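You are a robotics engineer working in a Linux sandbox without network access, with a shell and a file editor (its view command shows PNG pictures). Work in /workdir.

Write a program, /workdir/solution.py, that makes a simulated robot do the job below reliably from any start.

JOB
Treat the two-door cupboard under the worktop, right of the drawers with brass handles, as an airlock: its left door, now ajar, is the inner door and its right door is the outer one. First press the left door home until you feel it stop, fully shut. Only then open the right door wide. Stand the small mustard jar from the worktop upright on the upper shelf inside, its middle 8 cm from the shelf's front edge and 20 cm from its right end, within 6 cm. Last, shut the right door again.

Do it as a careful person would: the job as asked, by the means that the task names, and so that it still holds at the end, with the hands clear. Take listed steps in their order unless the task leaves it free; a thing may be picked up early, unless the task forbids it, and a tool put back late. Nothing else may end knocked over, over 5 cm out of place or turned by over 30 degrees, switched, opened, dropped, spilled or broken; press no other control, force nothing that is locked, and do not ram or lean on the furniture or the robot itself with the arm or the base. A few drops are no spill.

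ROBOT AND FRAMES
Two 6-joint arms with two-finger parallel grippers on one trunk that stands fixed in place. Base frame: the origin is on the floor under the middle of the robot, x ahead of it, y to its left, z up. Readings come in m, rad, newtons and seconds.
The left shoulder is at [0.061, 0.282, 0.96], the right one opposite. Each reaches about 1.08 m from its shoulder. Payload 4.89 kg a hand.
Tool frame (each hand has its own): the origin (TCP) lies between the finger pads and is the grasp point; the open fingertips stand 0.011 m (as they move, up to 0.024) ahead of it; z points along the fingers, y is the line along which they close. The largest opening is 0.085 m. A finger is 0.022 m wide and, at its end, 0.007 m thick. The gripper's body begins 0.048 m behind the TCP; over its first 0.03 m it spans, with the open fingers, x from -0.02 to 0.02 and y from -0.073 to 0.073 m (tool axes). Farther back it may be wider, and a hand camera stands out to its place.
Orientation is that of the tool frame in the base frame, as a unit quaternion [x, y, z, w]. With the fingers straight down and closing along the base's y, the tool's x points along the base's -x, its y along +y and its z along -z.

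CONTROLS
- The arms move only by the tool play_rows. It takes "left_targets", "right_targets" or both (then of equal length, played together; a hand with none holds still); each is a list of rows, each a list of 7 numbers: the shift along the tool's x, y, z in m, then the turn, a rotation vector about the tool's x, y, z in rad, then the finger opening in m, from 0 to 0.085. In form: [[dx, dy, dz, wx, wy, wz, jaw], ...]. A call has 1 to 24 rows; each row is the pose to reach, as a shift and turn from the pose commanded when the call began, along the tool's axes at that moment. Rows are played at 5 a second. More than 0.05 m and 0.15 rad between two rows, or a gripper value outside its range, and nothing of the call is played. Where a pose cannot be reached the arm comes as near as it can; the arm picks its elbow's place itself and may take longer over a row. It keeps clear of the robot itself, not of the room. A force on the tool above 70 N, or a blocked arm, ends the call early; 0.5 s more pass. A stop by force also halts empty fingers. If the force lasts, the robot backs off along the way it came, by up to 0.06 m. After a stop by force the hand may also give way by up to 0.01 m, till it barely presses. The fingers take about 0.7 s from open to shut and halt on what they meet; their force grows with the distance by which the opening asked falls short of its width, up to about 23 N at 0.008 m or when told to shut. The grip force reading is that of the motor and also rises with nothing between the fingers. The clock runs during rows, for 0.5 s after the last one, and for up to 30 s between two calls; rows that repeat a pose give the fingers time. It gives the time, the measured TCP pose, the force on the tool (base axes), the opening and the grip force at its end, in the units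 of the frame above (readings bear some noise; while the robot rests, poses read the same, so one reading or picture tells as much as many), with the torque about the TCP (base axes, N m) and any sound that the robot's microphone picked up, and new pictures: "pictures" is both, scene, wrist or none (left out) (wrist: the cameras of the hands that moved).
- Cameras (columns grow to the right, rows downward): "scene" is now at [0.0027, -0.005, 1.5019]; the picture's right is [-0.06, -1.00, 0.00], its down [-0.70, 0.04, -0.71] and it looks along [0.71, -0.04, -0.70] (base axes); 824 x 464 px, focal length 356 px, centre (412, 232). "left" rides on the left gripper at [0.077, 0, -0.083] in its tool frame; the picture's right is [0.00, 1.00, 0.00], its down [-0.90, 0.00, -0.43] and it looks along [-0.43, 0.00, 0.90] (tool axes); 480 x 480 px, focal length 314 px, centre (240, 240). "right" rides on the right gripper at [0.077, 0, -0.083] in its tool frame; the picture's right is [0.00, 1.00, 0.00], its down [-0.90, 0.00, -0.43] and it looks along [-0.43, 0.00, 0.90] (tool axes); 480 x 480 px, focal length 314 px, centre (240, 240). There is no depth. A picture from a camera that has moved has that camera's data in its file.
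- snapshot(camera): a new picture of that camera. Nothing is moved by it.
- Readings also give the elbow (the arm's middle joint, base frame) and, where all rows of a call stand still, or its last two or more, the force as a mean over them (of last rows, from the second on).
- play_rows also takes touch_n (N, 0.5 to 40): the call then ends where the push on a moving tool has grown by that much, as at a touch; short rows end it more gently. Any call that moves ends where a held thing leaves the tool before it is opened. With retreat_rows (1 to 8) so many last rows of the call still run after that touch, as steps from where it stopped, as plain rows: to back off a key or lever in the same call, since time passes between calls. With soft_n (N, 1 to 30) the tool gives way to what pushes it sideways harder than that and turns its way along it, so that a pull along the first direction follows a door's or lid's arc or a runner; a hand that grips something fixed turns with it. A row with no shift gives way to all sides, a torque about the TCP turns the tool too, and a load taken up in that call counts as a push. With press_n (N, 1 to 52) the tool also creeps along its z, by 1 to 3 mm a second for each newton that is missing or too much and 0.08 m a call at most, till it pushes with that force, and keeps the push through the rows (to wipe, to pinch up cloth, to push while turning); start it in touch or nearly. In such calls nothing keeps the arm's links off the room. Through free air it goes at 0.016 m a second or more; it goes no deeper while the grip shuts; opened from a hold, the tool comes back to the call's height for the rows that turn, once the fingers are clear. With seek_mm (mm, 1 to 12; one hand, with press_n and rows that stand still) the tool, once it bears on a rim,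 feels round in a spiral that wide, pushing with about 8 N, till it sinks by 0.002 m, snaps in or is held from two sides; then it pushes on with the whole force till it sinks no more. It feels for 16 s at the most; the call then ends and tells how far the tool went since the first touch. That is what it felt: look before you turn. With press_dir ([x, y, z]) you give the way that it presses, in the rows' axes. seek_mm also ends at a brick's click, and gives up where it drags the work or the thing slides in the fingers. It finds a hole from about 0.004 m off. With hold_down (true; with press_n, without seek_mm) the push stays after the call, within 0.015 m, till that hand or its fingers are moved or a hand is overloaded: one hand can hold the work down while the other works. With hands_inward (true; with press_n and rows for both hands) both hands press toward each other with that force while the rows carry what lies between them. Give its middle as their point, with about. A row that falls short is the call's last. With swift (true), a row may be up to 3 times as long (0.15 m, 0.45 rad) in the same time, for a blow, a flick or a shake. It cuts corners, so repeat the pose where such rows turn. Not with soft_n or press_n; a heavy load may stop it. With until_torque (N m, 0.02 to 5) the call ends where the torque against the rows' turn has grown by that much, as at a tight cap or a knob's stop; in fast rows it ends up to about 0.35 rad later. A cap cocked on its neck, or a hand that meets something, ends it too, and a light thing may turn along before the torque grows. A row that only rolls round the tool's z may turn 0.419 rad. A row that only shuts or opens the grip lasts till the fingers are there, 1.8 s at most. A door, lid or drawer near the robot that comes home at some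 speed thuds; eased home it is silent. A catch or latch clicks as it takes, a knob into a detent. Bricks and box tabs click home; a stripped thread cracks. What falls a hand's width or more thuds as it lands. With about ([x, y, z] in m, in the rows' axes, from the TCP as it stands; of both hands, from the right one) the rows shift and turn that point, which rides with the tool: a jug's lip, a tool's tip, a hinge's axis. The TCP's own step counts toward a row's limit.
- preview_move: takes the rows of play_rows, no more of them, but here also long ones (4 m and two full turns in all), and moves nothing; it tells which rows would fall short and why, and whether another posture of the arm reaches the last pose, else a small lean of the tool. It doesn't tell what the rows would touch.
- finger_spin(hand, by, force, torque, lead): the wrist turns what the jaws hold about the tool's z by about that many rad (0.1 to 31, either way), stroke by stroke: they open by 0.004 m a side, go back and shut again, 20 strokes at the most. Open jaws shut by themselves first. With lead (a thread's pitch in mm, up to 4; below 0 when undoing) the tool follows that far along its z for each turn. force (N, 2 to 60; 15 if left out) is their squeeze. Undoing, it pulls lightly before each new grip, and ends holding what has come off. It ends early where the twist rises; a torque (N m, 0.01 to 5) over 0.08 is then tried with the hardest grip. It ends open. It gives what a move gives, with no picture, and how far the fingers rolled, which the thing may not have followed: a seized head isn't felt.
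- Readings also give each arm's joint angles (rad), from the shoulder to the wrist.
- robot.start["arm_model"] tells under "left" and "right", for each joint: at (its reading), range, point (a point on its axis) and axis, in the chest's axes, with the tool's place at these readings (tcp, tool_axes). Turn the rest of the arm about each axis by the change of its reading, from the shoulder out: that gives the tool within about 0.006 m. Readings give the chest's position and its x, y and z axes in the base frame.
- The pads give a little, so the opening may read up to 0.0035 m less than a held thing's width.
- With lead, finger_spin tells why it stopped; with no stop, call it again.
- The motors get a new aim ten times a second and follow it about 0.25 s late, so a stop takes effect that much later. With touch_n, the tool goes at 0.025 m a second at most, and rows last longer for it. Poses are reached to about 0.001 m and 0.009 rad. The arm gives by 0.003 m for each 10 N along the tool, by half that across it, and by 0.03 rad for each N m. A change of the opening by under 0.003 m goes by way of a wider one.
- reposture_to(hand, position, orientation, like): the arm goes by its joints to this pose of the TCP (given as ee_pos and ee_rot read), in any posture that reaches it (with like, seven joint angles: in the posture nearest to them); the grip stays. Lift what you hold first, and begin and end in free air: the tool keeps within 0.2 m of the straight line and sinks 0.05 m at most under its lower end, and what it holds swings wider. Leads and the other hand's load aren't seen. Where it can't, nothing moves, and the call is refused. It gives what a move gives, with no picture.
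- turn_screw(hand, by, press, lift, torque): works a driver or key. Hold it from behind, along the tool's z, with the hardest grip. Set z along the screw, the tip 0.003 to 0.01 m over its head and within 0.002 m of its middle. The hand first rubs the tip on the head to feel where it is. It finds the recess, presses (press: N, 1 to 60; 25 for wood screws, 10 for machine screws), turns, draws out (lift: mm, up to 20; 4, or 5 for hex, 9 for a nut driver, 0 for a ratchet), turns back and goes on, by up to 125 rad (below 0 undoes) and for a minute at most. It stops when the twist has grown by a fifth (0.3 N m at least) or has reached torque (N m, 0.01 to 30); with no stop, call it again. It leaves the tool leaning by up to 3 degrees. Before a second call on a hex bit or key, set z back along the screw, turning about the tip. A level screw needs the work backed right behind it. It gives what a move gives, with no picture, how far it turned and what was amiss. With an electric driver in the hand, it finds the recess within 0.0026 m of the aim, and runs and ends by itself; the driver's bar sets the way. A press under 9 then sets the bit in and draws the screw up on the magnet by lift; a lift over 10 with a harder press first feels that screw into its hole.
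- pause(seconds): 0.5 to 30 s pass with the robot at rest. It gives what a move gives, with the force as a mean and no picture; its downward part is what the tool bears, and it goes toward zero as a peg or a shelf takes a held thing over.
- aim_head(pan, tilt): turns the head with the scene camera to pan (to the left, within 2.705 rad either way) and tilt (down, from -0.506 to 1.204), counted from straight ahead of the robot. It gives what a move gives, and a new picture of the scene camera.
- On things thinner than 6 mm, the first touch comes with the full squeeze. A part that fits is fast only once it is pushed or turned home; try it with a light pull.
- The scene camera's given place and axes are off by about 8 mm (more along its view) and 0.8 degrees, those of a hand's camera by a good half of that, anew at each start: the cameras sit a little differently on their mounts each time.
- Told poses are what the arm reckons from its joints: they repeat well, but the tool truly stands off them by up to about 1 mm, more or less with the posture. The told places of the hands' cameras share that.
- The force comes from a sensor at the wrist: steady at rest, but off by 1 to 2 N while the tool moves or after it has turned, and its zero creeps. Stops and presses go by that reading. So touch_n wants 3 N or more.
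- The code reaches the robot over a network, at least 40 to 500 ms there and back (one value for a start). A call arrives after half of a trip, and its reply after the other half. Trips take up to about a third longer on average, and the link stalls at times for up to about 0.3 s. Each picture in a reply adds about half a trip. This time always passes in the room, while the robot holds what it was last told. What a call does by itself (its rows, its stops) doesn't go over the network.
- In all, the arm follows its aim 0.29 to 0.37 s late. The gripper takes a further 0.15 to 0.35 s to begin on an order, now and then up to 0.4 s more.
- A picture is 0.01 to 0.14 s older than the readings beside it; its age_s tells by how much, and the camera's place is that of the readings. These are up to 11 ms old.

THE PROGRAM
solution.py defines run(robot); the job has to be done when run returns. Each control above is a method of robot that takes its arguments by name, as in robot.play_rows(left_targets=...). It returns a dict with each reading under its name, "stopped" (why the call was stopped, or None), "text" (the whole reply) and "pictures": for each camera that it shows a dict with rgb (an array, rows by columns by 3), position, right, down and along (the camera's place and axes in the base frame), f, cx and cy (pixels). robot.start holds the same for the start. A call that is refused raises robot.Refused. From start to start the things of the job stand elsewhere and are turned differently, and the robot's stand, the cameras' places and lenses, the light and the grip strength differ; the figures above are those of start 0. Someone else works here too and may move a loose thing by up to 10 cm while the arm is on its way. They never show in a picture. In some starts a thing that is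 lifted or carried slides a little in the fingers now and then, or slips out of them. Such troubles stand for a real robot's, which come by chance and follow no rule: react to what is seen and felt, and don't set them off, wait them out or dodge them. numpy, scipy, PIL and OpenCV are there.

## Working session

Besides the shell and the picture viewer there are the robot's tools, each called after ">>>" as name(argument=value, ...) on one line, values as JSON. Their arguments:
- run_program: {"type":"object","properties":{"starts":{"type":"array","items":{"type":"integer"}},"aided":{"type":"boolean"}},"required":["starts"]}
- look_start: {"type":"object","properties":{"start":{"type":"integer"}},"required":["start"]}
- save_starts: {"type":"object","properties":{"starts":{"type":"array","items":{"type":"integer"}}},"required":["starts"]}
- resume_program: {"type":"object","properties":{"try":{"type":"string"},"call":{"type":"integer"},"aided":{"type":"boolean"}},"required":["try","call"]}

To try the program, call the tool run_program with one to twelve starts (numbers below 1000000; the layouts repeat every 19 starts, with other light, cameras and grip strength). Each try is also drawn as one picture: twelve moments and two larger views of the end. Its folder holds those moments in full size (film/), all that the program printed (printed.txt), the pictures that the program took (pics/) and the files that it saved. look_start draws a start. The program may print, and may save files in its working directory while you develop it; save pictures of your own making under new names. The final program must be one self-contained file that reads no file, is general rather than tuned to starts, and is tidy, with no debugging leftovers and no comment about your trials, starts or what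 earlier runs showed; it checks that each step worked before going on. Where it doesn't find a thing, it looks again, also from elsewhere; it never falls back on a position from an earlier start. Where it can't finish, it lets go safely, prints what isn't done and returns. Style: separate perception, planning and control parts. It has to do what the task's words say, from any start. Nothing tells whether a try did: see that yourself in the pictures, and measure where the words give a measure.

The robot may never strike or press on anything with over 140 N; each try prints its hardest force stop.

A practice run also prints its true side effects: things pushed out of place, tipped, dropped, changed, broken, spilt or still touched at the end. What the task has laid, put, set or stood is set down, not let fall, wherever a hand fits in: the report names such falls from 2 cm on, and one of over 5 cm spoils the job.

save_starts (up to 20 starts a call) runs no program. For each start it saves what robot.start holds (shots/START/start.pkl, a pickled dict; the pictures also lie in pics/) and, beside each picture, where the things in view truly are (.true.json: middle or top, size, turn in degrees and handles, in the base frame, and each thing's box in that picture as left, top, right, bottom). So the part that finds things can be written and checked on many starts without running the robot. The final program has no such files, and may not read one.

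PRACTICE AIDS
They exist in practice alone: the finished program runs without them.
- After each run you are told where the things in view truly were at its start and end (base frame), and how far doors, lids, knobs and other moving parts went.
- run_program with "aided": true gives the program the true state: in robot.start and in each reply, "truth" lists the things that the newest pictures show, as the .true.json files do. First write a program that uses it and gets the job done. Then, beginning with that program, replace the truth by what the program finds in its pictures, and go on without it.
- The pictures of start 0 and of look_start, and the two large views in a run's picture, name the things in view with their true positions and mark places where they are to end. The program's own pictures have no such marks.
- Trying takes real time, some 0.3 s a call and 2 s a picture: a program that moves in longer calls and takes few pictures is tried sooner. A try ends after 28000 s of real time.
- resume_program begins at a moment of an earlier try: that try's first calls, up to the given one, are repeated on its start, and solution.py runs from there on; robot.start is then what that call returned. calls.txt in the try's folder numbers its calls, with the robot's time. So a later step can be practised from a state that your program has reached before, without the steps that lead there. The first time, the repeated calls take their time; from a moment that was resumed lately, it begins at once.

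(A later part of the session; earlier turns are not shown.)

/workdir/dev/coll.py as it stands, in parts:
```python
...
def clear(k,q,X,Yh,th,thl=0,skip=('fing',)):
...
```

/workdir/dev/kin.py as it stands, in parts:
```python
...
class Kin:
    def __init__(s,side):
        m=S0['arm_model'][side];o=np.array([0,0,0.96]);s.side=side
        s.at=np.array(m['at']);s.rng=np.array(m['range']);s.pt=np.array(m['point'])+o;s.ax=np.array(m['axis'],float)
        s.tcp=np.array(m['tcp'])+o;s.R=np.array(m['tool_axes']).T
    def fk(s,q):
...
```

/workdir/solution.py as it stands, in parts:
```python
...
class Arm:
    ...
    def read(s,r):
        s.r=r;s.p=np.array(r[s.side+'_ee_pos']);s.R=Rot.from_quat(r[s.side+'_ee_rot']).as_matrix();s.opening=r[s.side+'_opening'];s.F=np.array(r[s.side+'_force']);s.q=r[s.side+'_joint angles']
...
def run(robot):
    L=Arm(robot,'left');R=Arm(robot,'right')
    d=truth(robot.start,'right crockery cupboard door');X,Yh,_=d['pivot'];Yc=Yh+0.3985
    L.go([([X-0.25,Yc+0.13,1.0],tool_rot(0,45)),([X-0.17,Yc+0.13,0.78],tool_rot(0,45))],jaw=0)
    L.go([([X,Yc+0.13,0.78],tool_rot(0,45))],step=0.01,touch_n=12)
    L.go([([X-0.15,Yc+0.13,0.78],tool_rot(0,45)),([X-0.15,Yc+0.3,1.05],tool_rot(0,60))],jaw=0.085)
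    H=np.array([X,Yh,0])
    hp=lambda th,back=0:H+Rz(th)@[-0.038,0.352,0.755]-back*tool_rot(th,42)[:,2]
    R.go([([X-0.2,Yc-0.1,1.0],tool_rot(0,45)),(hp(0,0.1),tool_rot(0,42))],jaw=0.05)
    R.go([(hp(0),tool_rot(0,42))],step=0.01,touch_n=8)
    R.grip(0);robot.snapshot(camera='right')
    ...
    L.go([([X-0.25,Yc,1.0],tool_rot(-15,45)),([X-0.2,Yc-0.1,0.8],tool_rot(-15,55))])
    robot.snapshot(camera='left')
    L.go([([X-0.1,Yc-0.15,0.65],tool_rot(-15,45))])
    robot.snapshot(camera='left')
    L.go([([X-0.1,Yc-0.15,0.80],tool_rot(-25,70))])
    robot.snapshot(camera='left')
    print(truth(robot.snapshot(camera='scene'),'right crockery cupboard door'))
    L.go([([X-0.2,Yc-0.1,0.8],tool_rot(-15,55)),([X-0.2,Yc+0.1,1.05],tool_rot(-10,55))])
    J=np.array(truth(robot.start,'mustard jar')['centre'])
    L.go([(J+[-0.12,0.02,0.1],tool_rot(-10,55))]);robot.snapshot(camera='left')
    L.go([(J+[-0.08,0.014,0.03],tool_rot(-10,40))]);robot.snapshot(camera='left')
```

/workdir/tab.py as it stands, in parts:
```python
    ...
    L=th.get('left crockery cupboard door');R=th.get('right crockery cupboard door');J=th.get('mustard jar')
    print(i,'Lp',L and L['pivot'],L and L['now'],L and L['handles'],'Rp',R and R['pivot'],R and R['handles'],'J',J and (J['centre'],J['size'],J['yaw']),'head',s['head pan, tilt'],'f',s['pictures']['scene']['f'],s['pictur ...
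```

```bash
cd /workdir; cat > dev/p0_head.py <<'E'
"""Airlock cupboard: shut the left door, open the right one, shelve the mustard jar, shut it again.

The file has five parts: geometry, perception, planning, control and the job itself.
Lengths are in metres, angles in degrees, places in the base frame unless stated otherwise.
"""
from dataclasses import dataclass, replace
from itertools import product

import cv2
import numpy as np
from scipy.optimize import minimize
from scipy.spatial.transform import Rotation


class Setback(Exception):
    """A step did not work out."""


# --------------------------------------------------------------------------------------
# Geometry: the sizes of the furniture and the jar. Where they stand is found by looking.
# --------------------------------------------------------------------------------------

LEFT, RIGHT = 1, -1
UP = np.array([0.0, 0.0, 1.0])

WORKTOP_Z, WORKTOP_UNDERSIDE_Z, WORKTOP_OVERHANG = 0.9, 0.868, 0.037
DOOR_WIDTH, DOOR_THICKNESS, DOOR_BOTTOM_Z, DOOR_TOP_Z = 0.3985, 0.018, 0.155, 0.865
BAR_FROM_HINGE, BAR_STANDOFF, BAR_THICKNESS, BAR_BOTTOM_Z, BAR_TOP_Z = 0.352, 0.038, 0.012, 0.663, 0.831
SIDE_WALL_THICKNESS = 0.019
JAR_RADIUS, JAR_SHOULDER, JAR_HEIGHT, LID_RADIUS, LID_HEIGHT = 0.03, 0.058, 0.089, 0.0255, 0.013

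GOAL_FROM_FRONT, GOAL_FROM_RIGHT_END, GOAL_TOLERANCE = 0.08, 0.20, 0.06


def turn_about_z(angle):
    cos, sin = np.cos(np.radians(angle)), np.sin(np.radians(angle))
    return np.array([[cos, -sin, 0.0], [sin, cos, 0.0], [0.0, 0.0, 1.0]])


def tool_axes(yaw, pitch):
    """Tool frame whose fingers point to `yaw`, `pitch` below level, and close level."""
    cos, sin = np.cos(np.radians(pitch)), np.sin(np.radians(pitch))
    return turn_about_z(yaw) @ np.array([[-sin, 0.0, cos], [0.0, 1.0, 0.0], [-cos, 0.0, -sin]])


@dataclass(frozen=True)
class Cupboard:
    """Its frame lies on the floor under the doors' meeting edges: x inward, y to the left."""
    x: float
    y: float
    yaw: float
    left_angle: float = 0.0
    right_angle: float = 0.0
    shelf_setback: float = 0.0
    shelf_z: float = 0.0

    def to_base(self, local):
        return np.asarray(local, float) @ turn_about_z(self.yaw).T + (self.x, self.y, 0.0)

    def to_local(self, point):
        return (np.asarray(point, float) - (self.x, self.y, 0.0)) @ turn_about_z(self.yaw)

    def door_angle(self, side):
        return self.left_angle if side == LEFT else self.right_angle

    def swung(self, side, angle):
        return replace(self, **{"left_angle" if side == LEFT else "right_angle": angle})

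    def door_heading(self, side):
        """The direction in which one pushes squarely on that door's face."""
        return self.yaw - side * self.door_angle(side)

    def door_frame(self, side):
        """Foot of the hinge, and axes: from the hinge along the door, out of its face, up."""
        inward, leftward, _ = turn_about_z(self.door_heading(side)).T
        return self.to_base((0.0, side * DOOR_WIDTH, 0.0)), np.array([-side * leftward, -inward, UP])

    def on_door(self, side, point):
        hinge, axes = self.door_frame(side)
        return hinge + np.asarray(point, float) @ axes

    def goal(self):
        """The place on the upper shelf where the jar is to stand."""
        return self.to_base((self.shelf_setback + GOAL_FROM_FRONT,
                             SIDE_WALL_THICKNESS - DOOR_WIDTH + GOAL_FROM_RIGHT_END, self.shelf_z))

E
cat > dev/p2_plan.py <<'E'

# --------------------------------------------------------------------------------------
# Planning: tool paths, and the lean of the tool that keeps the whole arm clear.
# --------------------------------------------------------------------------------------

AMPLE_CLEARANCE, LEAST_CLEARANCE = 0.035, 0.005
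LEAST_ELBOW_BEND = 0.2
WRIST_TO_TCP = 0.242
ROBOT_TABLE = ((-0.12, -0.57, 0.0), (0.165, 0.57, 0.8))
HEAD_MAST = ((-0.07, -0.04, 0.8), (0.01, 0.04, 1.55))

HANDLE_ANGLE, WIDE_ANGLE, HANDOVER_ANGLE = 42.0, 98.0, 36.0
PUSH_FROM_HINGE, EDGE_FROM_HINGE = 0.25, 0.28
TRANSIT_Z = 1.02
GRASP_HEIGHT, GRASP_PITCH = 0.048, 40.0


@dataclass(frozen=True)
class Pose:
    position: np.ndarray
    axes: np.ndarray

    def shifted(self, shift):
        return Pose(self.position + shift, self.axes)

    def backed(self, distance):
        return self.shifted(-distance * self.axes[:, 2])

    def at_height(self, z):
        return self.shifted((z - self.position[2]) * UP)


class ArmModel:
    """Kinematics of one arm from the robot's own description, and its bulk as a set of balls."""

    def __init__(self, start, side):
        model = start["arm_model"][side]
        chest, chest_axes = np.array(start["chest position"]), np.array(start["chest axes"])
        self.home = np.array(model["at"])
        self.limits = np.array(model["range"]).T
        self.points = chest + np.array(model["point"]) @ chest_axes
        self.axes = np.array(model["axis"]) @ chest_axes
        self.tool = Pose(chest + np.array(model["tcp"]) @ chest_axes,
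                         (np.array(model["tool_axes"]) @ chest_axes).T)

    def forward(self, joints):
        """The tool's pose, and a point on each joint's axis with that axis."""
        turns = Rotation.from_rotvec(self.axes * (joints - self.home)[:, None]).as_matrix()
        turn, shift, points, axes = np.eye(3), np.zeros(3), [], []
        for point, axis, step in zip(self.points, self.axes, turns):
            points.append(turn @ point + shift)
            axes.append(turn @ axis)
            shift = shift + turn @ (point - step @ point)
            turn = turn @ step
        return Pose(turn @ self.tool.position + shift, turn @ self.tool.axes), np.array(points), np.array(axes)

    def inverse(self, pose, joints):
        """Joint angles for the pose, reached smoothly from `joints`; None if out of reach."""
        for _ in range(40):
            tool, points, axes = self.forward(joints)
            twist = Rotation.from_matrix(pose.axes @ tool.axes.T).as_rotvec()
            error = np.r_[pose.position - tool.position, 0.3 * twist]
            if np.linalg.norm(error) < 3e-4:
                return joints if joints[3] >= LEAST_ELBOW_BEND else None
            jacobian = np.vstack([np.cross(axes, tool.position - points).T, 0.3 * axes.T])
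            step = jacobian.T @ np.linalg.solve(jacobian @ jacobian.T + 1e-4 * np.eye(6), error)
            joints = np.clip(joints + step * min(1.0, 0.3 / np.abs(step).max()), *self.limits)
        return None

    def bulk(self, joints):
        """Rows of x, y, z, radius for the base with the upper arm, the forearm, and the wrist."""
        tool, points, _ = self.forward(joints)
        base, shoulder, _, elbow, forearm_end, wrist_bend, _ = points
        across = (shoulder - base) / np.linalg.norm(shoulder - base)
        upper_end = elbow + across * ((shoulder - elbow) @ across)
        wrist = tool.backed(WRIST_TO_TCP).position

        def balls(*links):
            return np.vstack([np.linspace((*a, radius), (*b, radius), 10) for a, b, radius in links])

        return (balls((base - 0.16 * UP, base, 0.065), (base, shoulder + 0.02 * across, 0.062),
                      (shoulder, upper_end, 0.055)),
                balls((upper_end, elbow, 0.062), (elbow, forearm_end, 0.045)),
                balls((forearm_end - 0.015 * across, wrist_bend, 0.043), (wrist_bend, wrist, 0.043),
                      (tool.backed(WRIST_TO_TCP + 0.02).position, tool.backed(0.09).position, 0.043)))


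def box_gap(points, low, high):
    return np.linalg.norm(np.maximum(np.maximum(low - points, points - high), 0.0), axis=1)


def clearance(model, joints, cupboard):
    """The least gap between the arm (without its fingers) and the furniture or the robot."""
    upper, forearm, wrist = model.bulk(joints)
    balls = np.vstack([forearm, wrist])
    centres, local = balls[:, :3], cupboard.to_local(balls[:, :3])
    inside = DOOR_WIDTH - SIDE_WALL_THICKNESS
    furniture = [((-WORKTOP_OVERHANG, -3, WORKTOP_UNDERSIDE_Z), (1, 3, WORKTOP_Z)),
                 ((0, -3, 0), (1, -inside, WORKTOP_Z)), ((0, inside, 0), (1, 3, WORKTOP_Z)),
                 ((cupboard.shelf_setback, -3, 0), (1, 3, cupboard.shelf_z))]
    door = [((0, -DOOR_THICKNESS, DOOR_BOTTOM_Z), (DOOR_WIDTH, 0, DOOR_TOP_Z)),
            ((BAR_FROM_HINGE - BAR_THICKNESS / 2, 0, BAR_BOTTOM_Z),
             (BAR_FROM_HINGE + BAR_THICKNESS / 2, BAR_STANDOFF + BAR_THICKNESS / 2, BAR_TOP_Z))]
    gaps = [box_gap(centres, *box) for box in (ROBOT_TABLE, HEAD_MAST)]
    gaps += [box_gap(local, *box) for box in furniture]
    for side in (LEFT, RIGHT):
        hinge, axes = cupboard.door_frame(side)
        gaps += [box_gap((centres - hinge) @ axes.T, *box) for box in door]
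    own = np.linalg.norm(wrist[:, None, :3] - upper[:, :3], axis=2) - wrist[:, 3:] - upper[:, 3]
    return min((np.min(gaps, axis=0) - balls[:, 3]).min(), own.min())


def choose(model, options, key_moments, purpose):
    """The first option that leaves ample room at all its (pose, cupboard) moments, else the roomiest."""
    best, best_room = None, LEAST_CLEARANCE
    for option in options:
        joints, room = model.home, np.inf
        for pose, cupboard in key_moments(*option):
            joints = model.inverse(pose, joints)
            room = -np.inf if joints is None else min(room, clearance(model, joints, cupboard))
            if room <= best_room:
                break
        if room > best_room:
            best, best_room = option, room
        if best_room >= AMPLE_CLEARANCE:
            break
    if best is None:
        raise Setback(f"the arm has no clear way to {purpose}")
    print("PLAN", purpose, best, round(best_room, 3))
    return best


def sweep(first, last, step=2.0):
    """Door angles from one to the other in small steps."""
    return np.linspace(first, last, int(abs(last - first) / step) + 2)


def fingertip_lead(axes, heading):
    """How far the shut fingertips stand ahead of the TCP in the given level direction."""
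    x, y, z = turn_about_z(heading)[:, 0] @ axes
    return 0.011 * abs(x) + 0.007 * abs(y) + 0.024 * z


def plan_push(model, cupboard, side):
    """A function from door angle and gap to the pose of shut fingertips before that door's face."""
    def pose(angle, gap, z, pitch, skew):
        state = cupboard.swung(side, angle)
        heading = state.door_heading(side)
        axes = tool_axes(heading + skew, pitch)
        return Pose(state.on_door(side, (PUSH_FROM_HINGE, gap + fingertip_lead(axes, heading), z)), axes)

    def key_moments(*lean):
        ajar, shut = cupboard.door_angle(side), cupboard.swung(side, 0.0)
        ready = pose(ajar, 0.04, *lean)
        return [(ready.at_height(TRANSIT_Z), cupboard), (ready.at_height(0.86), cupboard), (ready, cupboard),
                (pose(ajar / 2, 0.0, *lean), cupboard.swung(side, ajar / 2)),
                (pose(0.0, 0.0, *lean), shut), (pose(0.0, 0.08, *lean), shut)]

    options = [(z, pitch, skew) for skew in (0, 20, -20, 35) for z, pitch in ((0.75, 42), (0.71, 50), (0.68, 57))]
    lean = choose(model, options, key_moments, "push the door")
    return lambda angle, gap=0.0: pose(angle, gap, *lean)


def plan_pull(model, cupboard):
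    """A function from the right door's angle to the pose that holds its handle."""
    def pose(angle, z, pitch, skew):
        state = cupboard.swung(RIGHT, angle)
        return Pose(state.on_door(RIGHT, (BAR_FROM_HINGE, BAR_STANDOFF, z)),
                    tool_axes(state.door_heading(RIGHT) + skew, pitch))

    def key_moments(*lean):
        ready = pose(0.0, *lean).backed(0.1)
        pulled = cupboard.swung(RIGHT, HANDLE_ANGLE)
        return ([(ready.at_height(TRANSIT_Z), cupboard), (ready, cupboard)]
                + [(pose(angle, *lean), cupboard.swung(RIGHT, angle)) for angle in sweep(0, HANDLE_ANGLE, 20)]
                + [(pose(HANDLE_ANGLE, *lean).backed(0.06), pulled)])

    options = [(z, pitch, skew) for skew in (0, 10, 20) for z, pitch in ((0.748, 42), (0.738, 48), (0.752, 48))]
    lean = choose(model, options, key_moments, "pull the handle")
    return lambda angle: pose(angle, *lean)


def edge_pose(cupboard, angle):
    """Fingers straight down astride the right door's top edge, with the door at that angle."""
    state = cupboard.swung(RIGHT, angle)
    return Pose(state.on_door(RIGHT, (EDGE_FROM_HINGE, -DOOR_THICKNESS / 2, DOOR_TOP_Z - 0.018)),
                tool_axes(state.door_heading(RIGHT) - 90.0, 90.0))


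def plan_grasp(model, cupboard, foot):
    """The pose that holds the jar standing at `foot` from the front."""
    def pose(skew):
        axes = tool_axes(cupboard.yaw + skew, GRASP_PITCH)
        return Pose(foot + GRASP_HEIGHT * UP, axes).shifted(turn_about_z(cupboard.yaw + skew) @ (-0.003, 0, 0))

    def key_moments(skew):
        return [(pose(skew).backed(0.1), cupboard), (pose(skew), cupboard)]

    return pose(*choose(model, [(0,), (-10,), (10,), (-20,), (-30,)], key_moments, "grasp the jar"))


def plan_shelving(model, cupboard):
    """The poses before the opening, over the goal and on it; a far goal is met a little short."""
    def poses(short, skew):
        axes = tool_axes(cupboard.yaw + skew, GRASP_PITCH)
        inward = turn_about_z(cupboard.yaw)[:, 0]
        down = Pose(cupboard.goal() + GRASP_HEIGHT * UP - (0.003 + short) * inward, axes)
        over = down.shifted(0.05 * UP)
        return over.shifted((-0.11 - cupboard.to_local(over.position)[0]) * inward), over, down

    def key_moments(*option):
        before, over, down = poses(*option)
        return [(pose, cupboard) for pose in (before.at_height(TRANSIT_Z), before.at_height(0.8), before,
                                              over, down, down.shifted(-0.008 * UP))]

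    options = product((0.0, 0.01, 0.02, 0.03), (10, 5, 0, -5, -10))
    return poses(*choose(model, options, key_moments, "reach the shelf"))

E
cat > dev/p3_ctrl.py <<'E'

# --------------------------------------------------------------------------------------
# Control: one hand's moves, grips and pictures.
# --------------------------------------------------------------------------------------

OPEN, SHUT = 0.085, 0.0
ROWS_PER_CALL, TURN_PER_ROW = 22, 0.11


class Hand:
    def __init__(self, robot, side):
        self.robot, self.side = robot, side
        self.model = ArmModel(robot.start, side)
        self._take(robot.start)
        self.jaw = min(self.opening, OPEN)

    def _take(self, reply):
        self.pose = Pose(np.array(reply[f"{self.side}_ee_pos"]),
                         Rotation.from_quat(reply[f"{self.side}_ee_rot"]).as_matrix())
        self.opening = reply[f"{self.side}_opening"]
        self.stopped = reply["stopped"]
        self.reply = reply

    def _play(self, poses, **feel):
        here = self.pose
        rows = [[*(here.axes.T @ (pose.position - here.position)).tolist(),
                 *Rotation.from_matrix(here.axes.T @ pose.axes).as_rotvec().tolist(), self.jaw] for pose in poses]
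        self._take(self.robot.play_rows(**{f"{self.side}_targets": rows}, **feel))
        r = self.reply; print("  ", self.side[0], r["time"], self.pose.position.round(4), "err", (1000 * (self.pose.position - poses[-1].position)).round(), "F", r[self.side + "_force"], "o", self.opening, r.get("heard", ""), (self.stopped or "")[:150])

    def move(self, way, step=0.04, **feel):
        """Goes through the poses in straight lines. Tells whether it got through unstopped."""
        poses, last = [], self.pose
        for pose in way:
            shift = pose.position - last.position
            turn = Rotation.from_matrix(last.axes.T @ pose.axes).as_rotvec()
            count = int(max(np.linalg.norm(shift) / step, np.linalg.norm(turn) / TURN_PER_ROW)) + 1
            poses += [Pose(last.position + share * shift, last.axes @ Rotation.from_rotvec(share * turn).as_matrix())
                      for share in np.arange(1, count + 1) / count]
            last = pose
        for first in range(0, len(poses), ROWS_PER_CALL):
            self._play(poses[first:first + ROWS_PER_CALL], **feel)
            if self.stopped:
                return False
        return True

    def distance_to(self, pose):
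        return np.linalg.norm(pose.position - self.pose.position)

    def travel(self, *way, jaw=None, step=0.04):
        """A move through free air, which has to arrive."""
        self.jaw = self.jaw if jaw is None else jaw
        if not self.move(way, step) or self.distance_to(way[-1]) > 0.015:
            raise Setback(f"the {self.side} hand did not arrive ({self.stopped or 'out of reach'})")

    def feel_towards(self, *way, force):
        """A slow move that ends at a touch. Tells whether it touched."""
        return not self.move(way, step=0.02, touch_n=force)

    def set_jaw(self, jaw, **feel):
        """Opens or shuts the fingers on the spot and gives the opening that they reach."""
        self.jaw = jaw
        self._play([self.pose] * (6 if feel else 1), **feel)
        return self.opening

    def look(self):
        return look(self.robot, self.side)

E
cat > dev/p1_aid.py <<'E'
import json
LOG=[]
def look(robot,camera):
    r=robot.snapshot(camera=camera)
    LOG.append(dict(camera=camera,time=r.get('time'),position=list(map(float,r['pictures'][camera]['position'])),truth=r['truth']))
    json.dump(LOG,open('truth_log.json','w'))
    return r
def truth(rs,name):
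    for r in rs:
        for t in r['truth']:
            if t['name']==name: return t
E
cat > dev/p4_aid.py <<'E'
def run(robot):
    try: job(robot)
    except Setback as e: print('NOT DONE',e)
def job(robot):
    left,right=Hand(robot,'left'),Hand(robot,'right')
    rest={left:Pose(np.array([0.44,0.48,1.12]),tool_axes(-20,65)),right:Pose(np.array([0.44,-0.27,1.12]),tool_axes(30,65))}
    for h in rest: h.travel(rest[h])
    robot.aim_head(pan=0.15,tilt=0.8)
    vs=[look(robot,'scene'),left.look(),right.look(),robot.start]
    X,Yh,_=truth(vs,'right crockery cupboard door')['pivot']
    cup=Cupboard(X,Yh+DOOR_WIDTH,0.0,20.0,0.0,0.037,0.52)
    def push(h,cup,side):
        p=plan_push(h.model,cup,side);a=cup.door_angle(side);ready=p(a,0.04)
        h.travel(ready.at_height(TRANSIT_Z),ready,jaw=SHUT)
        print('touch',h.feel_towards(*[p(x) for x in sweep(a,0,5)],p(0,-0.03),force=12))
        print('plane',cup.to_local(h.pose.position)[0]+fingertip_lead(h.pose.axes,cup.yaw))
        h.travel(p(0,0.08),p(0,0.08).at_height(TRANSIT_Z));h.travel(rest[h],jaw=OPEN)
        return cup.swung(side,0.0)
    cup=push(left,cup,LEFT)
    p=plan_pull(right.model,cup);ready=p(0).backed(0.1)
    right.travel(Pose(cup.to_base((-0.2,-0.02,0.9)),tool_axes(cup.yaw+10,55)));right.look()
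    right.travel(ready);right.look()
    right.travel(p(0).backed(0.04),jaw=0.055)
    print('touch',right.feel_towards(p(0),force=8))
    right.set_jaw(SHUT,soft_n=4)
    right.move([p(a) for a in sweep(0,HANDLE_ANGLE)],soft_n=8)
    right.set_jaw(0.05);b=right.pose.backed(0.06);e=edge_pose(cup,HANDLE_ANGLE)
    right.travel(b,b.at_height(0.96))
    right.travel(e.at_height(0.96),e.shifted(0.05*UP),jaw=OPEN)
    print('touch',right.feel_towards(e,force=6))
    right.set_jaw(0.03)
    right.move([edge_pose(cup,a) for a in sweep(HANDLE_ANGLE,WIDE_ANGLE,3)],soft_n=10)
    right.set_jaw(SHUT,soft_n=4);right.set_jaw(OPEN)
    cup=cup.swung(RIGHT,WIDE_ANGLE)
    look(robot,'scene')
    before,over,down=plan_shelving(left.model,cup)
    left.travel(before.at_height(TRANSIT_Z),Pose(before.at_height(0.82).position,tool_axes(cup.yaw-5,68)));left.look()
    left.travel(before);left.look()
    left.travel(before.at_height(TRANSIT_Z))
    def jar(vs):
        t=truth(vs,'mustard jar');print('JAR',t);return np.array([*t['centre'][:2],WORKTOP_Z]),t
    left.travel(rest[left])
    for attempt in range(3):
        foot,t=jar([look(robot,'scene'),left.look()])
        if t['tilt']>10 or t['centre'][2]<0.9: raise Setback('jar down')
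        left.travel(Pose(foot+[-0.1,0,0.17],tool_axes(0,68)),jaw=OPEN)
        foot,t=jar([left.look(),look(robot,'scene')])
        for k in range(3):
            g=plan_grasp(left.model,cup,foot)
            left.travel(g.backed(0.09));f2,t=jar([left.look(),look(robot,'scene')])
            if np.linalg.norm(f2-foot)<0.01: break
            foot=f2
        print('touch',left.feel_towards(g,force=5));jar([left.look()])
        o=left.set_jaw(SHUT);left.look()
        try:
            left.travel(g.shifted(0.04*UP),before.at_height(g.position[2]+0.04),step=0.025)
            jar([left.look(),look(robot,'scene')])
            left.travel(before,over,step=0.025);jar([left.look()])
            break
        except Setback as e:
            print('SLIP',e,left.reply['text']);robot.pause(seconds=1);left.look();look(robot,'scene')
            left.set_jaw(OPEN);left.travel(left.pose.backed(0.08));left.look()
            left.travel(before.at_height(TRANSIT_Z),rest[left])
    print('touch',left.feel_towards(down.shifted(-0.02*UP),force=4));jar([left.look()])
    left.set_jaw(OPEN);left.travel(left.pose.backed(0.09),step=0.02);jar([left.look()])
    left.travel(before,before.at_height(TRANSIT_Z),rest[left]);jar([look(robot,'scene')])
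    right.set_jaw(0.03)
    right.move([edge_pose(cup,a) for a in sweep(WIDE_ANGLE,HANDOVER_ANGLE,3)],soft_n=10)
    right.set_jaw(SHUT,soft_n=4);right.set_jaw(0.05);right.travel(right.pose.at_height(TRANSIT_Z))
    cup=push(right,cup.swung(RIGHT,HANDOVER_ANGLE),RIGHT)
    look(robot,'scene');left.look();right.look()
E
cat dev/p0_head.py dev/p1_aid.py dev/p2_plan.py dev/p3_ctrl.py dev/p4_aid.py > solution.py; python3 -c "import solution"
```

```text
(no output)
```

>>> run_program(starts=[8,15,5], aided=true)

```text
start 8: the program ran to its end; ended at 147 s after 73 calls; force stops 0; side effects: none; picture: runs/005_start8/film.png
truly, at the start (base frame, m): left crockery cupboard door middle [0.775, 0.358, 0.511], turned to 20.0 degrees (shut 0.0, open 108.0); right crockery cupboard door middle [0.844, -0.049, 0.511], turned to 0.0 degrees (shut 0.0, open 108.0); mustard jar middle [1.062, 0.275, 0.943], turned 119.0 degrees; top crockery cupboard shelf top [1.132, 0.15, 0.52], turned -90.0 degrees
truly, at the end (base frame, m): left crockery cupboard door middle [0.844, 0.349, 0.511], turned to -0.0 degrees (shut 0.0, open 108.0); right crockery cupboard door middle [0.844, -0.049, 0.511], turned to -0.0 degrees (shut 0.0, open 108.0)
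truly, parts that move: left crockery cupboard door turns from 0 (shut) to 108 (open) degrees: 20 at the start, -0 to 20 on the way, -0 at the end; right crockery cupboard door turns from 0 (shut) to 108 (open) degrees: 0 at the start, 0 to 98 on the way, -0 at the end; kitchen scale tare button slides from 0 (shut) to 2 (open) mm: -0 at the start, -0 to -0 on the way, -0 at the end
re': [0.728, -0.029, 0.982], 'size': [0.06, 0.06, 0.086], 'yaw': 123.0, 'tilt': 1, 'foot_top_z': [0.939, 1.026]}
   l 98.2 [ 0.8821 -0.0272  0.6168] err [-2.  2. -1.] F [-0.5, 0.5, -2.4] o 0.0596  
   l 99.2 [ 0.9295 -0.0287  0.6182] err [1. 0. 0.] F [-0.5, 0.5, -3.0] o 0.0596  
JAR {'name': 'mustard jar', 'centre': [0.933, -0.028, 0.614], 'size': [0.06, 0.06, 0.086], 'yaw': 124.0, 'tilt': 0, 'foot_top_z': [0.57, 0.657]}
   l 102.5 [ 0.9289 -0.0287  0.5677] err [-0.  0. 20.] F [0.6, -0.1, -2.7] o 0.0596  stopped in row 4 (left hand): the force on the tool changed by as much as was asked; the commanded pose now lies on the row's line, as far along as th
touch True
JAR {'name': 'mustard jar', 'centre': [0.932, -0.028, 0.563], 'size': [0.06, 0.06, 0.086], 'yaw': 123.0, 'tilt': 0, 'foot_top_z': [0.52, 0.606]}
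   l 103.9 [ 0.929  -0.0287  0.5678] err [0. 0. 0.] F [0.5, 0.4, 0.1] o 0.0851  
   l 105.6 [ 0.8602 -0.0354  0.6257] err [-0. -1. -0.] F [-0.2, 0.4, -0.1] o 0.0851  
JAR {'name': 'mustard jar', 'centre': [0.932, -0.028, 0.563], 'size': [0.06, 0.06, 0.086], 'yaw': 123.0, 'tilt': 0, 'foot_top_z': [0.52, 0.606]}
   l 110.8 [0.5918 0.2063 1.0675] err [-0. -2.  1.] F [0.3, 0.3, -1.4] o 0.0851  
   l 113.1 [0.4396 0.4791 1.1207] err [-0. -1.  1.] F [0.0, 0.3, -2.9] o 0.0851  
JAR {'name': 'mustard jar', 'centre': [0.932, -0.028, 0.563], 'size': [0.06, 0.06, 0.086], 'yaw': 123.0, 'tilt': 0, 'foot_top_z': [0.52, 0.606]}
   r 115.0 [ 0.5564 -0.278   0.8473] err [-0.  1.  0.] F [-0.3, -1.0, 0.1] o 0.0299  
   r 120.3 [ 0.678  -0.0169  0.8469] err [ 0. -1. -0.] F [-1.5, 0.7, 1.4] o 0.0299  
   r 122.6 [ 0.6779 -0.0169  0.847 ] err [-0.  0.  0.] F [0.2, 0.3, 0.6] o 0.018  
   r 124.1 [ 0.6779 -0.0169  0.847 ] err [0. 0. 0.] F [0.3, 0.5, 0.6] o 0.0499  
   r 125.8 [ 0.6775 -0.017   1.02  ] err [-0. -0.  0.] F [0.3, 0.0, -0.3] o 0.0499  
PLAN push the door (0.75, 42, 0) 0.037
   r 130.9 [ 0.6357 -0.0839  0.7893] err [0. 0. 1.] F [1.6, -0.7, -1.5] o 0.0  
   r 131.8 [ 0.6356 -0.0839  0.7493] err [ 0.  0. -1.] F [1.6, -0.7, -1.2] o 0.0  
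   r 140.8 [0.8096 0.0019 0.751 ] err [-30.  -0.   1.] F [-1.7, -0.1, -0.2] o 0.0 click stopped in row 11 (right hand): the force on the tool changed by as much as was asked; the commanded pose now lies on the row's line, as far along as 
touch True
plane -0.0001754178603748692
   r 143.3 [0.7303 0.0022 1.0194] err [ 0.  0. -1.] F [-0.4, 0.2, 0.0] o 0.0  
   r 146.2 [ 0.44   -0.269   1.1219] err [0. 1. 2.] F [0.5, 0.0, -0.3] o 0.0851

start 15: the program ran to its end; ended at 146 s after 73 calls; force stops 0; side effects: none; picture: runs/005_start15/film.png
truly, at the start (base frame, m): left crockery cupboard door middle [0.575, 0.458, 0.511], turned to 20.0 degrees (shut 0.0, open 108.0); right crockery cupboard door middle [0.644, 0.051, 0.511], turned to 0.0 degrees (shut 0.0, open 108.0); mustard jar middle [0.793, 0.303, 0.943], turned 93.0 degrees; lid middle [0.793, 0.303, 0.983], turned 93.0 degrees; wire hook hanger middle [0.748, -0.25, 0.945], turned -90.0 degrees
truly, at the end (base frame, m): left crockery cupboard door middle [0.644, 0.449, 0.511], turned to -0.0 degrees (shut 0.0, open 108.0); right crockery cupboard door middle [0.644, 0.051, 0.511], turned to -0.0 degrees (shut 0.0, open 108.0); wire hook hanger middle [0.748, -0.25, 0.945], turned -90.0 degrees; pak choi leaf middle [0.743, -0.389, 0.957], turned 76.0 degrees; cress leaf middle [0.752, -0.352, 0.953], turned -53.0 degrees; radish sprout middle [0.754, -0.396, 0.972], turned -169.0 degrees; pak choi leaf middle [0.753, -0.411, 0.965], turned -164.0 degrees; cress sprig middle [0.762, -0.373, 0.949], turned -80.0 degrees; lettuce leaf middle [0.782, -0.351, 0.967], turned 70.0 degrees; cress sprig middle [0.773, -0.4, 0.982], turned 50.0 degrees; radish sprout middle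 [0.781, -0.31, 0.967], turned -68.0 degrees; cress leaf middle [0.768, -0.39, 0.957], turned -144.0 degrees; cress leaf middle [0.776, -0.339, 0.943], turned -116.0 degrees; cress sprig middle [0.789, -0.332, 0.966], turned 171.0 degrees; cress sprig middle [0.781, -0.379, 0.96], turned -90.0 degrees; cress leaf middle [0.775, -0.418, 0.98], turned -160.0 degrees
truly, parts that move: left crockery cupboard door turns from 0 (shut) to 108 (open) degrees: 20 at the start, -0 to 20 on the way, -0 at the end; right crockery cupboard door turns from 0 (shut) to 108 (open) degrees: 0 at the start, 0 to 98.1 on the way, -0 at the end
o 0.0596  
JAR {'name': 'mustard jar', 'centre': [0.528, 0.07, 0.982], 'size': [0.06, 0.06, 0.086], 'yaw': 103.0, 'tilt': 0, 'foot_top_z': [0.939, 1.026]}
   l 97.1 [0.6979 0.0706 0.6178] err [-1.  1. -0.] F [-0.5, 0.0, -3.6] o 0.0596  
   l 98.3 [0.7494 0.0704 0.6176] err [ 0.  0. -0.] F [0.1, 0.3, -3.6] o 0.0596  
JAR {'name': 'mustard jar', 'centre': [0.752, 0.071, 0.613], 'size': [0.06, 0.06, 0.086], 'yaw': 104.0, 'tilt': 0, 'foot_top_z': [0.569, 0.656]}
   l 101.5 [0.7492 0.0696 0.5682] err [ 0. -0. 20.] F [0.3, -0.5, -2.1] o 0.0596  stopped in row 4 (left hand): the force on the tool changed by as much as was asked; the commanded pose now lies on the row's line, as far along as th
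touch True
JAR {'name': 'mustard jar', 'centre': [0.752, 0.07, 0.563], 'size': [0.06, 0.06, 0.086], 'yaw': 103.0, 'tilt': 0, 'foot_top_z': [0.52, 0.606]}
   l 103.0 [0.7492 0.0697 0.5682] err [0. 0. 0.] F [0.4, -0.3, 0.2] o 0.0852  
   l 104.8 [0.6811 0.0578 0.6264] err [-0.  0.  0.] F [0.4, -0.4, 0.0] o 0.0852  
JAR {'name': 'mustard jar', 'centre': [0.752, 0.07, 0.563], 'size': [0.06, 0.06, 0.086], 'yaw': 103.0, 'tilt': 0, 'foot_top_z': [0.52, 0.606]}
   l 110.2 [0.4719 0.3315 1.0838] err [1. 1. 0.] F [0.3, -0.6, 0.0] o 0.0852  
   l 111.8 [0.4405 0.4795 1.1199] err [ 1. -1. -0.] F [0.3, -0.9, -0.2] o 0.0852  
JAR {'name': 'mustard jar', 'centre': [0.752, 0.07, 0.563], 'size': [0.06, 0.06, 0.086], 'yaw': 103.0, 'tilt': 0, 'foot_top_z': [0.52, 0.606]}
   r 113.6 [ 0.3561 -0.1793  0.848 ] err [0. 0. 0.] F [-0.1, -0.1, 0.3] o 0.0304  
   r 118.8 [0.4782 0.083  0.8468] err [ 0.  0. -0.] F [-0.4, 0.4, 0.4] o 0.0304  
   r 121.2 [0.4781 0.0829 0.8469] err [-0. -0.  0.] F [0.8, 0.8, 0.4] o 0.018  
   r 122.6 [0.4781 0.0829 0.8469] err [0. 0. 0.] F [0.1, 0.1, -0.3] o 0.0496  
   r 124.3 [0.4781 0.0828 1.0199] err [ 0. -0. -0.] F [0.5, 0.3, -0.3] o 0.0496  
PLAN push the door (0.75, 42, 0) 0.037
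   r 129.6 [0.4354 0.0152 0.7889] err [0. 0. 0.] F [-0.2, 0.1, -0.1] o 0.0  
   r 130.6 [0.4348 0.0142 0.7502] err [-1. -1.  0.] F [-0.4, 0.0, 0.4] o 0.0  
   r 139.6 [0.6101 0.1016 0.7496] err [-30.   1.  -0.] F [-1.0, -0.2, -1.1] o 0.0 click stopped in row 12 (right hand): the force on the tool changed by as much as was asked; the commanded pose now lies on the row's line, as far along as 
touch True
plane 0.0003007270298749781
   r 142.4 [0.5291 0.1007 1.0203] err [-1. -0.  0.] F [0.1, 0.3, -0.8] o 0.0  
   r 145.2 [ 0.44   -0.2682  1.1211] err [0. 2. 1.] F [0.6, -0.2, -0.6] o 0.0852

start 5: the program ran to its end; ended at 151 s after 73 calls; force stops 0; side effects: none; picture: runs/005_start5/film.png
truly, at the start (base frame, m): left crockery cupboard door middle [0.625, 0.358, 0.511], turned to 20.0 degrees (shut 0.0, open 108.0); right crockery cupboard door middle [0.694, -0.049, 0.511], turned to 0.0 degrees (shut 0.0, open 108.0); mustard jar middle [0.869, 0.208, 0.943], turned -139.0 degrees; wire hook hanger middle [0.798, -0.35, 0.945], turned -90.0 degrees; lid middle [0.869, 0.208, 0.983], turned -139.0 degrees; radish sprout middle [0.831, -0.41, 0.967], turned -68.0 degrees; cress sprig middle [0.839, -0.432, 0.966], turned 171.0 degrees; cress leaf middle [0.802, -0.452, 0.953], turned -53.0 degrees; lettuce leaf middle [0.832, -0.451, 0.967], turned 70.0 degrees; pak choi leaf middle [0.793, -0.489, 0.957], turned 76.0 degrees; cress sprig middle [0.866, -0.428, 0.954], turned -47.0 degrees; radish sprout middle [0.804, -0.496, 0.972], turned -169.0 degrees; cress sprig middle [0.852, -0.462, 0.986], turned -74.0 degrees; cress sprig middle [0.831, -0.479, 0.96], turned -90.0 degrees; cress sprig middle [0.823, -0.5, 0.982], turned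 50.0 degrees; pak choi leaf middle [0.803, -0.511, 0.965], turned -164.0 degrees
truly, at the end (base frame, m): left crockery cupboard door middle [0.694, 0.349, 0.511], turned to -0.0 degrees (shut 0.0, open 108.0); right crockery cupboard door middle [0.694, -0.049, 0.511], turned to -0.0 degrees (shut 0.0, open 108.0); wire hook hanger middle [0.798, -0.35, 0.945], turned -90.0 degrees; cress leaf middle [0.802, -0.452, 0.953], turned -53.0 degrees; pak choi leaf middle [0.793, -0.489, 0.957], turned 76.0 degrees
truly, parts that move: left crockery cupboard door turns from 0 (shut) to 108 (open) degrees: 20 at the start, -0 to 20 on the way, -0 at the end; right crockery cupboard door turns from 0 (shut) to 108 (open) degrees: 0 at the start, 0 to 98.1 on the way, -0 at the end; kitchen scale tare button slides from 0 (shut) to 2 (open) mm: -0 at the start, -0 to -0 on the way, -0 at the end
6, -0.023, 0.942], 'size': [0.06, 0.06, 0.086], 'yaw': -115.0, 'tilt': 4, 'foot_top_z': [0.896, 0.988]}
   l 100.7 [ 0.7505 -0.0296  0.6195] err [1. 0. 1.] F [-0.5, -0.2, -1.3] o 0.0504  
   l 101.9 [ 0.7984 -0.0296  0.6178] err [-1.  0. -0.] F [-0.5, 0.0, -1.4] o 0.0504  
JAR {'name': 'mustard jar', 'centre': [0.819, -0.023, 0.573], 'size': [0.06, 0.06, 0.086], 'yaw': -117.0, 'tilt': 5, 'foot_top_z': [0.527, 0.619]}
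   l 103.7 [ 0.7992 -0.0294  0.6094] err [ 0.  1. 61.] F [0.2, -0.2, 0.4] o 0.0504  stopped in row 2 (left hand): the force on the tool changed by as much as was asked; the commanded pose now lies on the row's line, as far along as th
touch True
JAR {'name': 'mustard jar', 'centre': [0.819, -0.024, 0.564], 'size': [0.06, 0.06, 0.086], 'yaw': -117.0, 'tilt': 4, 'foot_top_z': [0.519, 0.61]}
   l 106.4 [ 0.7983 -0.0298  0.6083] err [-1. -0. -1.] F [0.5, -0.1, 0.2] o 0.0851  
   l 108.2 [ 0.7303 -0.0416  0.6666] err [0. 0. 1.] F [0.1, -0.4, -0.1] o 0.0851  
JAR {'name': 'mustard jar', 'centre': [0.82, -0.022, 0.563], 'size': [0.06, 0.06, 0.086], 'yaw': -115.0, 'tilt': 0, 'foot_top_z': [0.52, 0.606]}
   l 113.7 [0.5168 0.1887 1.0624] err [-0.  0. -0.] F [-0.7, -0.9, 1.5] o 0.0851  
   l 116.0 [0.4385 0.4789 1.12  ] err [-2. -1.  0.] F [-1.6, -1.3, 3.3] o 0.0851  
JAR {'name': 'mustard jar', 'centre': [0.82, -0.022, 0.563], 'size': [0.06, 0.06, 0.086], 'yaw': -115.0, 'tilt': 0, 'foot_top_z': [0.52, 0.606]}
   r 118.5 [ 0.4073 -0.2791  0.8465] err [0. 0. 0.] F [-0.4, 0.3, 0.0] o 0.0304  
   r 123.7 [ 0.5279 -0.017   0.8473] err [0. 0. 0.] F [-0.5, 1.0, -0.2] o 0.0304  
   r 126.3 [ 0.5278 -0.0171  0.8472] err [-0. -0. -0.] F [0.5, 0.3, 1.2] o 0.018  
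   r 127.7 [ 0.5278 -0.0171  0.8472] err [0. 0. 0.] F [-0.1, 0.5, -0.4] o 0.0497  
   r 129.5 [ 0.5282 -0.0184  1.0205] err [ 0. -1.  0.] F [0.4, -0.4, -0.1] o 0.0497  
PLAN push the door (0.75, 42, 0) 0.037
   r 134.7 [ 0.4843 -0.0841  0.788 ] err [-1.  1. -1.] F [2.8, -2.1, 1.9] o 0.0  
   r 135.7 [ 0.4853 -0.0856  0.7499] err [-0. -1. -0.] F [3.4, -1.4, 2.2] o 0.0  
   r 144.8 [0.6599 0.0012 0.7507] err [-30.   0.   1.] F [-2.4, 0.1, -1.9] o 0.0 click stopped in row 12 (right hand): the force on the tool changed by as much as was asked; the commanded pose now lies on the row's line, as far along as 
touch True
plane 5.945751977625216e-05
   r 147.6 [0.5784 0.0016 1.019 ] err [-1.  1. -1.] F [-0.9, 0.4, -1.7] o 0.0  
   r 150.2 [ 0.4393 -0.2704  1.119 ] err [-1. -0. -1.] F [-1.0, 0.1, -0.7] o 0.0848
```

```bash
cd /workdir/runs; grep PLAN 005_start*/printed.txt | cut -c1-100; sed -n '/PLAN grasp/,/touch True/p' 005_start5/printed.txt | sed -e "s/'name.*'centre'//" -e "s/'size.*'tilt'/tilt/" | cut -c1-150; grep -i -c stopped 005_start*/printed.txt; ls 005_start5 005_start5/pics | grep -v json | tr '\n' ' '
```

```text
005_start15/printed.txt:PLAN push the door (0.71, 50, -20) 0.036
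005_start15/printed.txt:PLAN pull the handle (0.748, 42, 20) 0.016
005_start15/printed.txt:PLAN reach the shelf (0.0, 10) 0.048
005_start15/printed.txt:PLAN grasp the jar (0,) 0.063
005_start15/printed.txt:PLAN push the door (0.75, 42, 0) 0.037
005_start5/printed.txt:PLAN push the door (0.75, 42, 0) 0.037
005_start5/printed.txt:PLAN pull the handle (0.748, 42, 0) 0.018
005_start5/printed.txt:PLAN reach the shelf (0.0, 10) 0.037
005_start5/printed.txt:PLAN grasp the jar (0,) 0.063
005_start5/printed.txt:PLAN push the door (0.75, 42, 0) 0.037
005_start8/printed.txt:PLAN push the door (0.75, 42, 0) 0.037
005_start8/printed.txt:PLAN pull the handle (0.748, 42, 0) 0.018
005_start8/printed.txt:PLAN reach the shelf (0.02, 5) 0.05
005_start8/printed.txt:PLAN grasp the jar (0,) 0.063
005_start8/printed.txt:PLAN push the door (0.75, 42, 0) 0.037
PLAN grasp the jar (0,) 0.063
   l 82.2 [0.7971 0.2086 1.0066] err [0. 1. 1.] F [1.1, 0.1, -0.5] o 0.0851  
JAR {: [0.869, 0.208, 0.943], tilt: 0, 'foot_top_z': [0.9, 0.986]}
   l 87.0 [0.8658 0.2074 0.9476] err [-0. -1. -0.] F [-0.8, -0.3, -0.4] o 0.0851  
touch False
JAR {: [0.869, 0.208, 0.943], tilt: 0, 'foot_top_z': [0.9, 0.986]}
   l 89.5 [0.8658 0.2072 0.9476] err [ 0. -0.  0.] F [-0.9, -0.5, 0.3] o 0.0583  
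   l 94.2 [ 0.5756 -0.0297  0.9873] err [ 1.  0. -1.] F [0.9, 0.8, -0.9] o 0.0504  
JAR {: [0.596, -0.023, 0.942], tilt: 4, 'foot_top_z': [0.896, 0.988]}
   l 100.7 [ 0.7505 -0.0296  0.6195] err [1. 0. 1.] F [-0.5, -0.2, -1.3] o 0.0504  
   l 101.9 [ 0.7984 -0.0296  0.6178] err [-1.  0. -0.] F [-0.5, 0.0, -1.4] o 0.0504  
JAR {: [0.819, -0.023, 0.573], tilt: 5, 'foot_top_z': [0.527, 0.619]}
   l 103.7 [ 0.7992 -0.0294  0.6094] err [ 0.  1. 61.] F [0.2, -0.2, 0.4] o 0.0504  stopped in row 2 (left hand): the force on the tool changed by as 
touch True
005_start15/printed.txt:3
005_start5/printed.txt:3
005_start8/printed.txt:3
005_start5: calls.txt film film.png pics printed.txt solution.py  005_start5/pics: 000_left.png 000_right.png 000_scene.png 003_scene.png 004_scene.png 005_left.png 006_right.png 014_right.png 016_right.png 034_scene.png 036_left.png 039_left.png 043_scene.png 044_left.png 046_left.png 047_scene.png 049_left.png 050_scene.png 052_left.png 055_left.png 057_left.png 058_scene.png 062_left.png 064_left.png 068_left.png 072_scene.png 086_scene.png 087_left.png 088_right.png 
```

```bash
cd /workdir; python3 - <<'E'
s=open('dev/p1_aid.py').read()
s="""import builtins
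def print(*a):
    with open('log.txt','a') as f: builtins.print(*a,file=f)
"""+s
open('dev/p1_aid.py','w').write(s)
s=open('dev/p4_aid.py').read()
a=s.index("            left.travel(g.shifted(0.04*UP)");b=s.index("            break\n        except")
s=s[:a]+"""            up=g.shifted(0.04*UP);brink=up.shifted([min(0,X+0.03-up.position[0]),0,0])
            for way in ([up],[brink]):
                left.travel(*way,step=0.02);jar([left.look(),look(robot,'scene')])
                if abs(left.opening-o)>0.004: raise Setback('slid')
            left.travel(before.at_height(g.position[2]+0.04),step=0.025)
            jar([left.look(),look(robot,'scene')])
            left.travel(before,over,step=0.025);jar([left.look()])
"""+s[b:]
s=s.replace("print('SLIP',e,left.reply['text']);robot.pause(seconds=1);left.look();look(robot,'scene')","print('SLIP',e);jar([left.look(),look(robot,'scene')])\n            if left.opening>0.02: left.feel_towards(left.pose.shifted(-0.05*UP),force=4)")
s=s.replace("print('JAR',t)","print('JAR',t and (t['centre'],t['tilt'],t['foot_top_z']),'rel',t and (1000*(np.array(t['centre'])-left.pose.position)).round())\n        if t is None: return None,None\n        0")
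open('dev/p4_aid.py','w').write(s)
E
cat dev/p0_head.py dev/p1_aid.py dev/p2_plan.py dev/p3_ctrl.py dev/p4_aid.py > solution.py; python3 -c "import solution"
```

```text
(no output)
```

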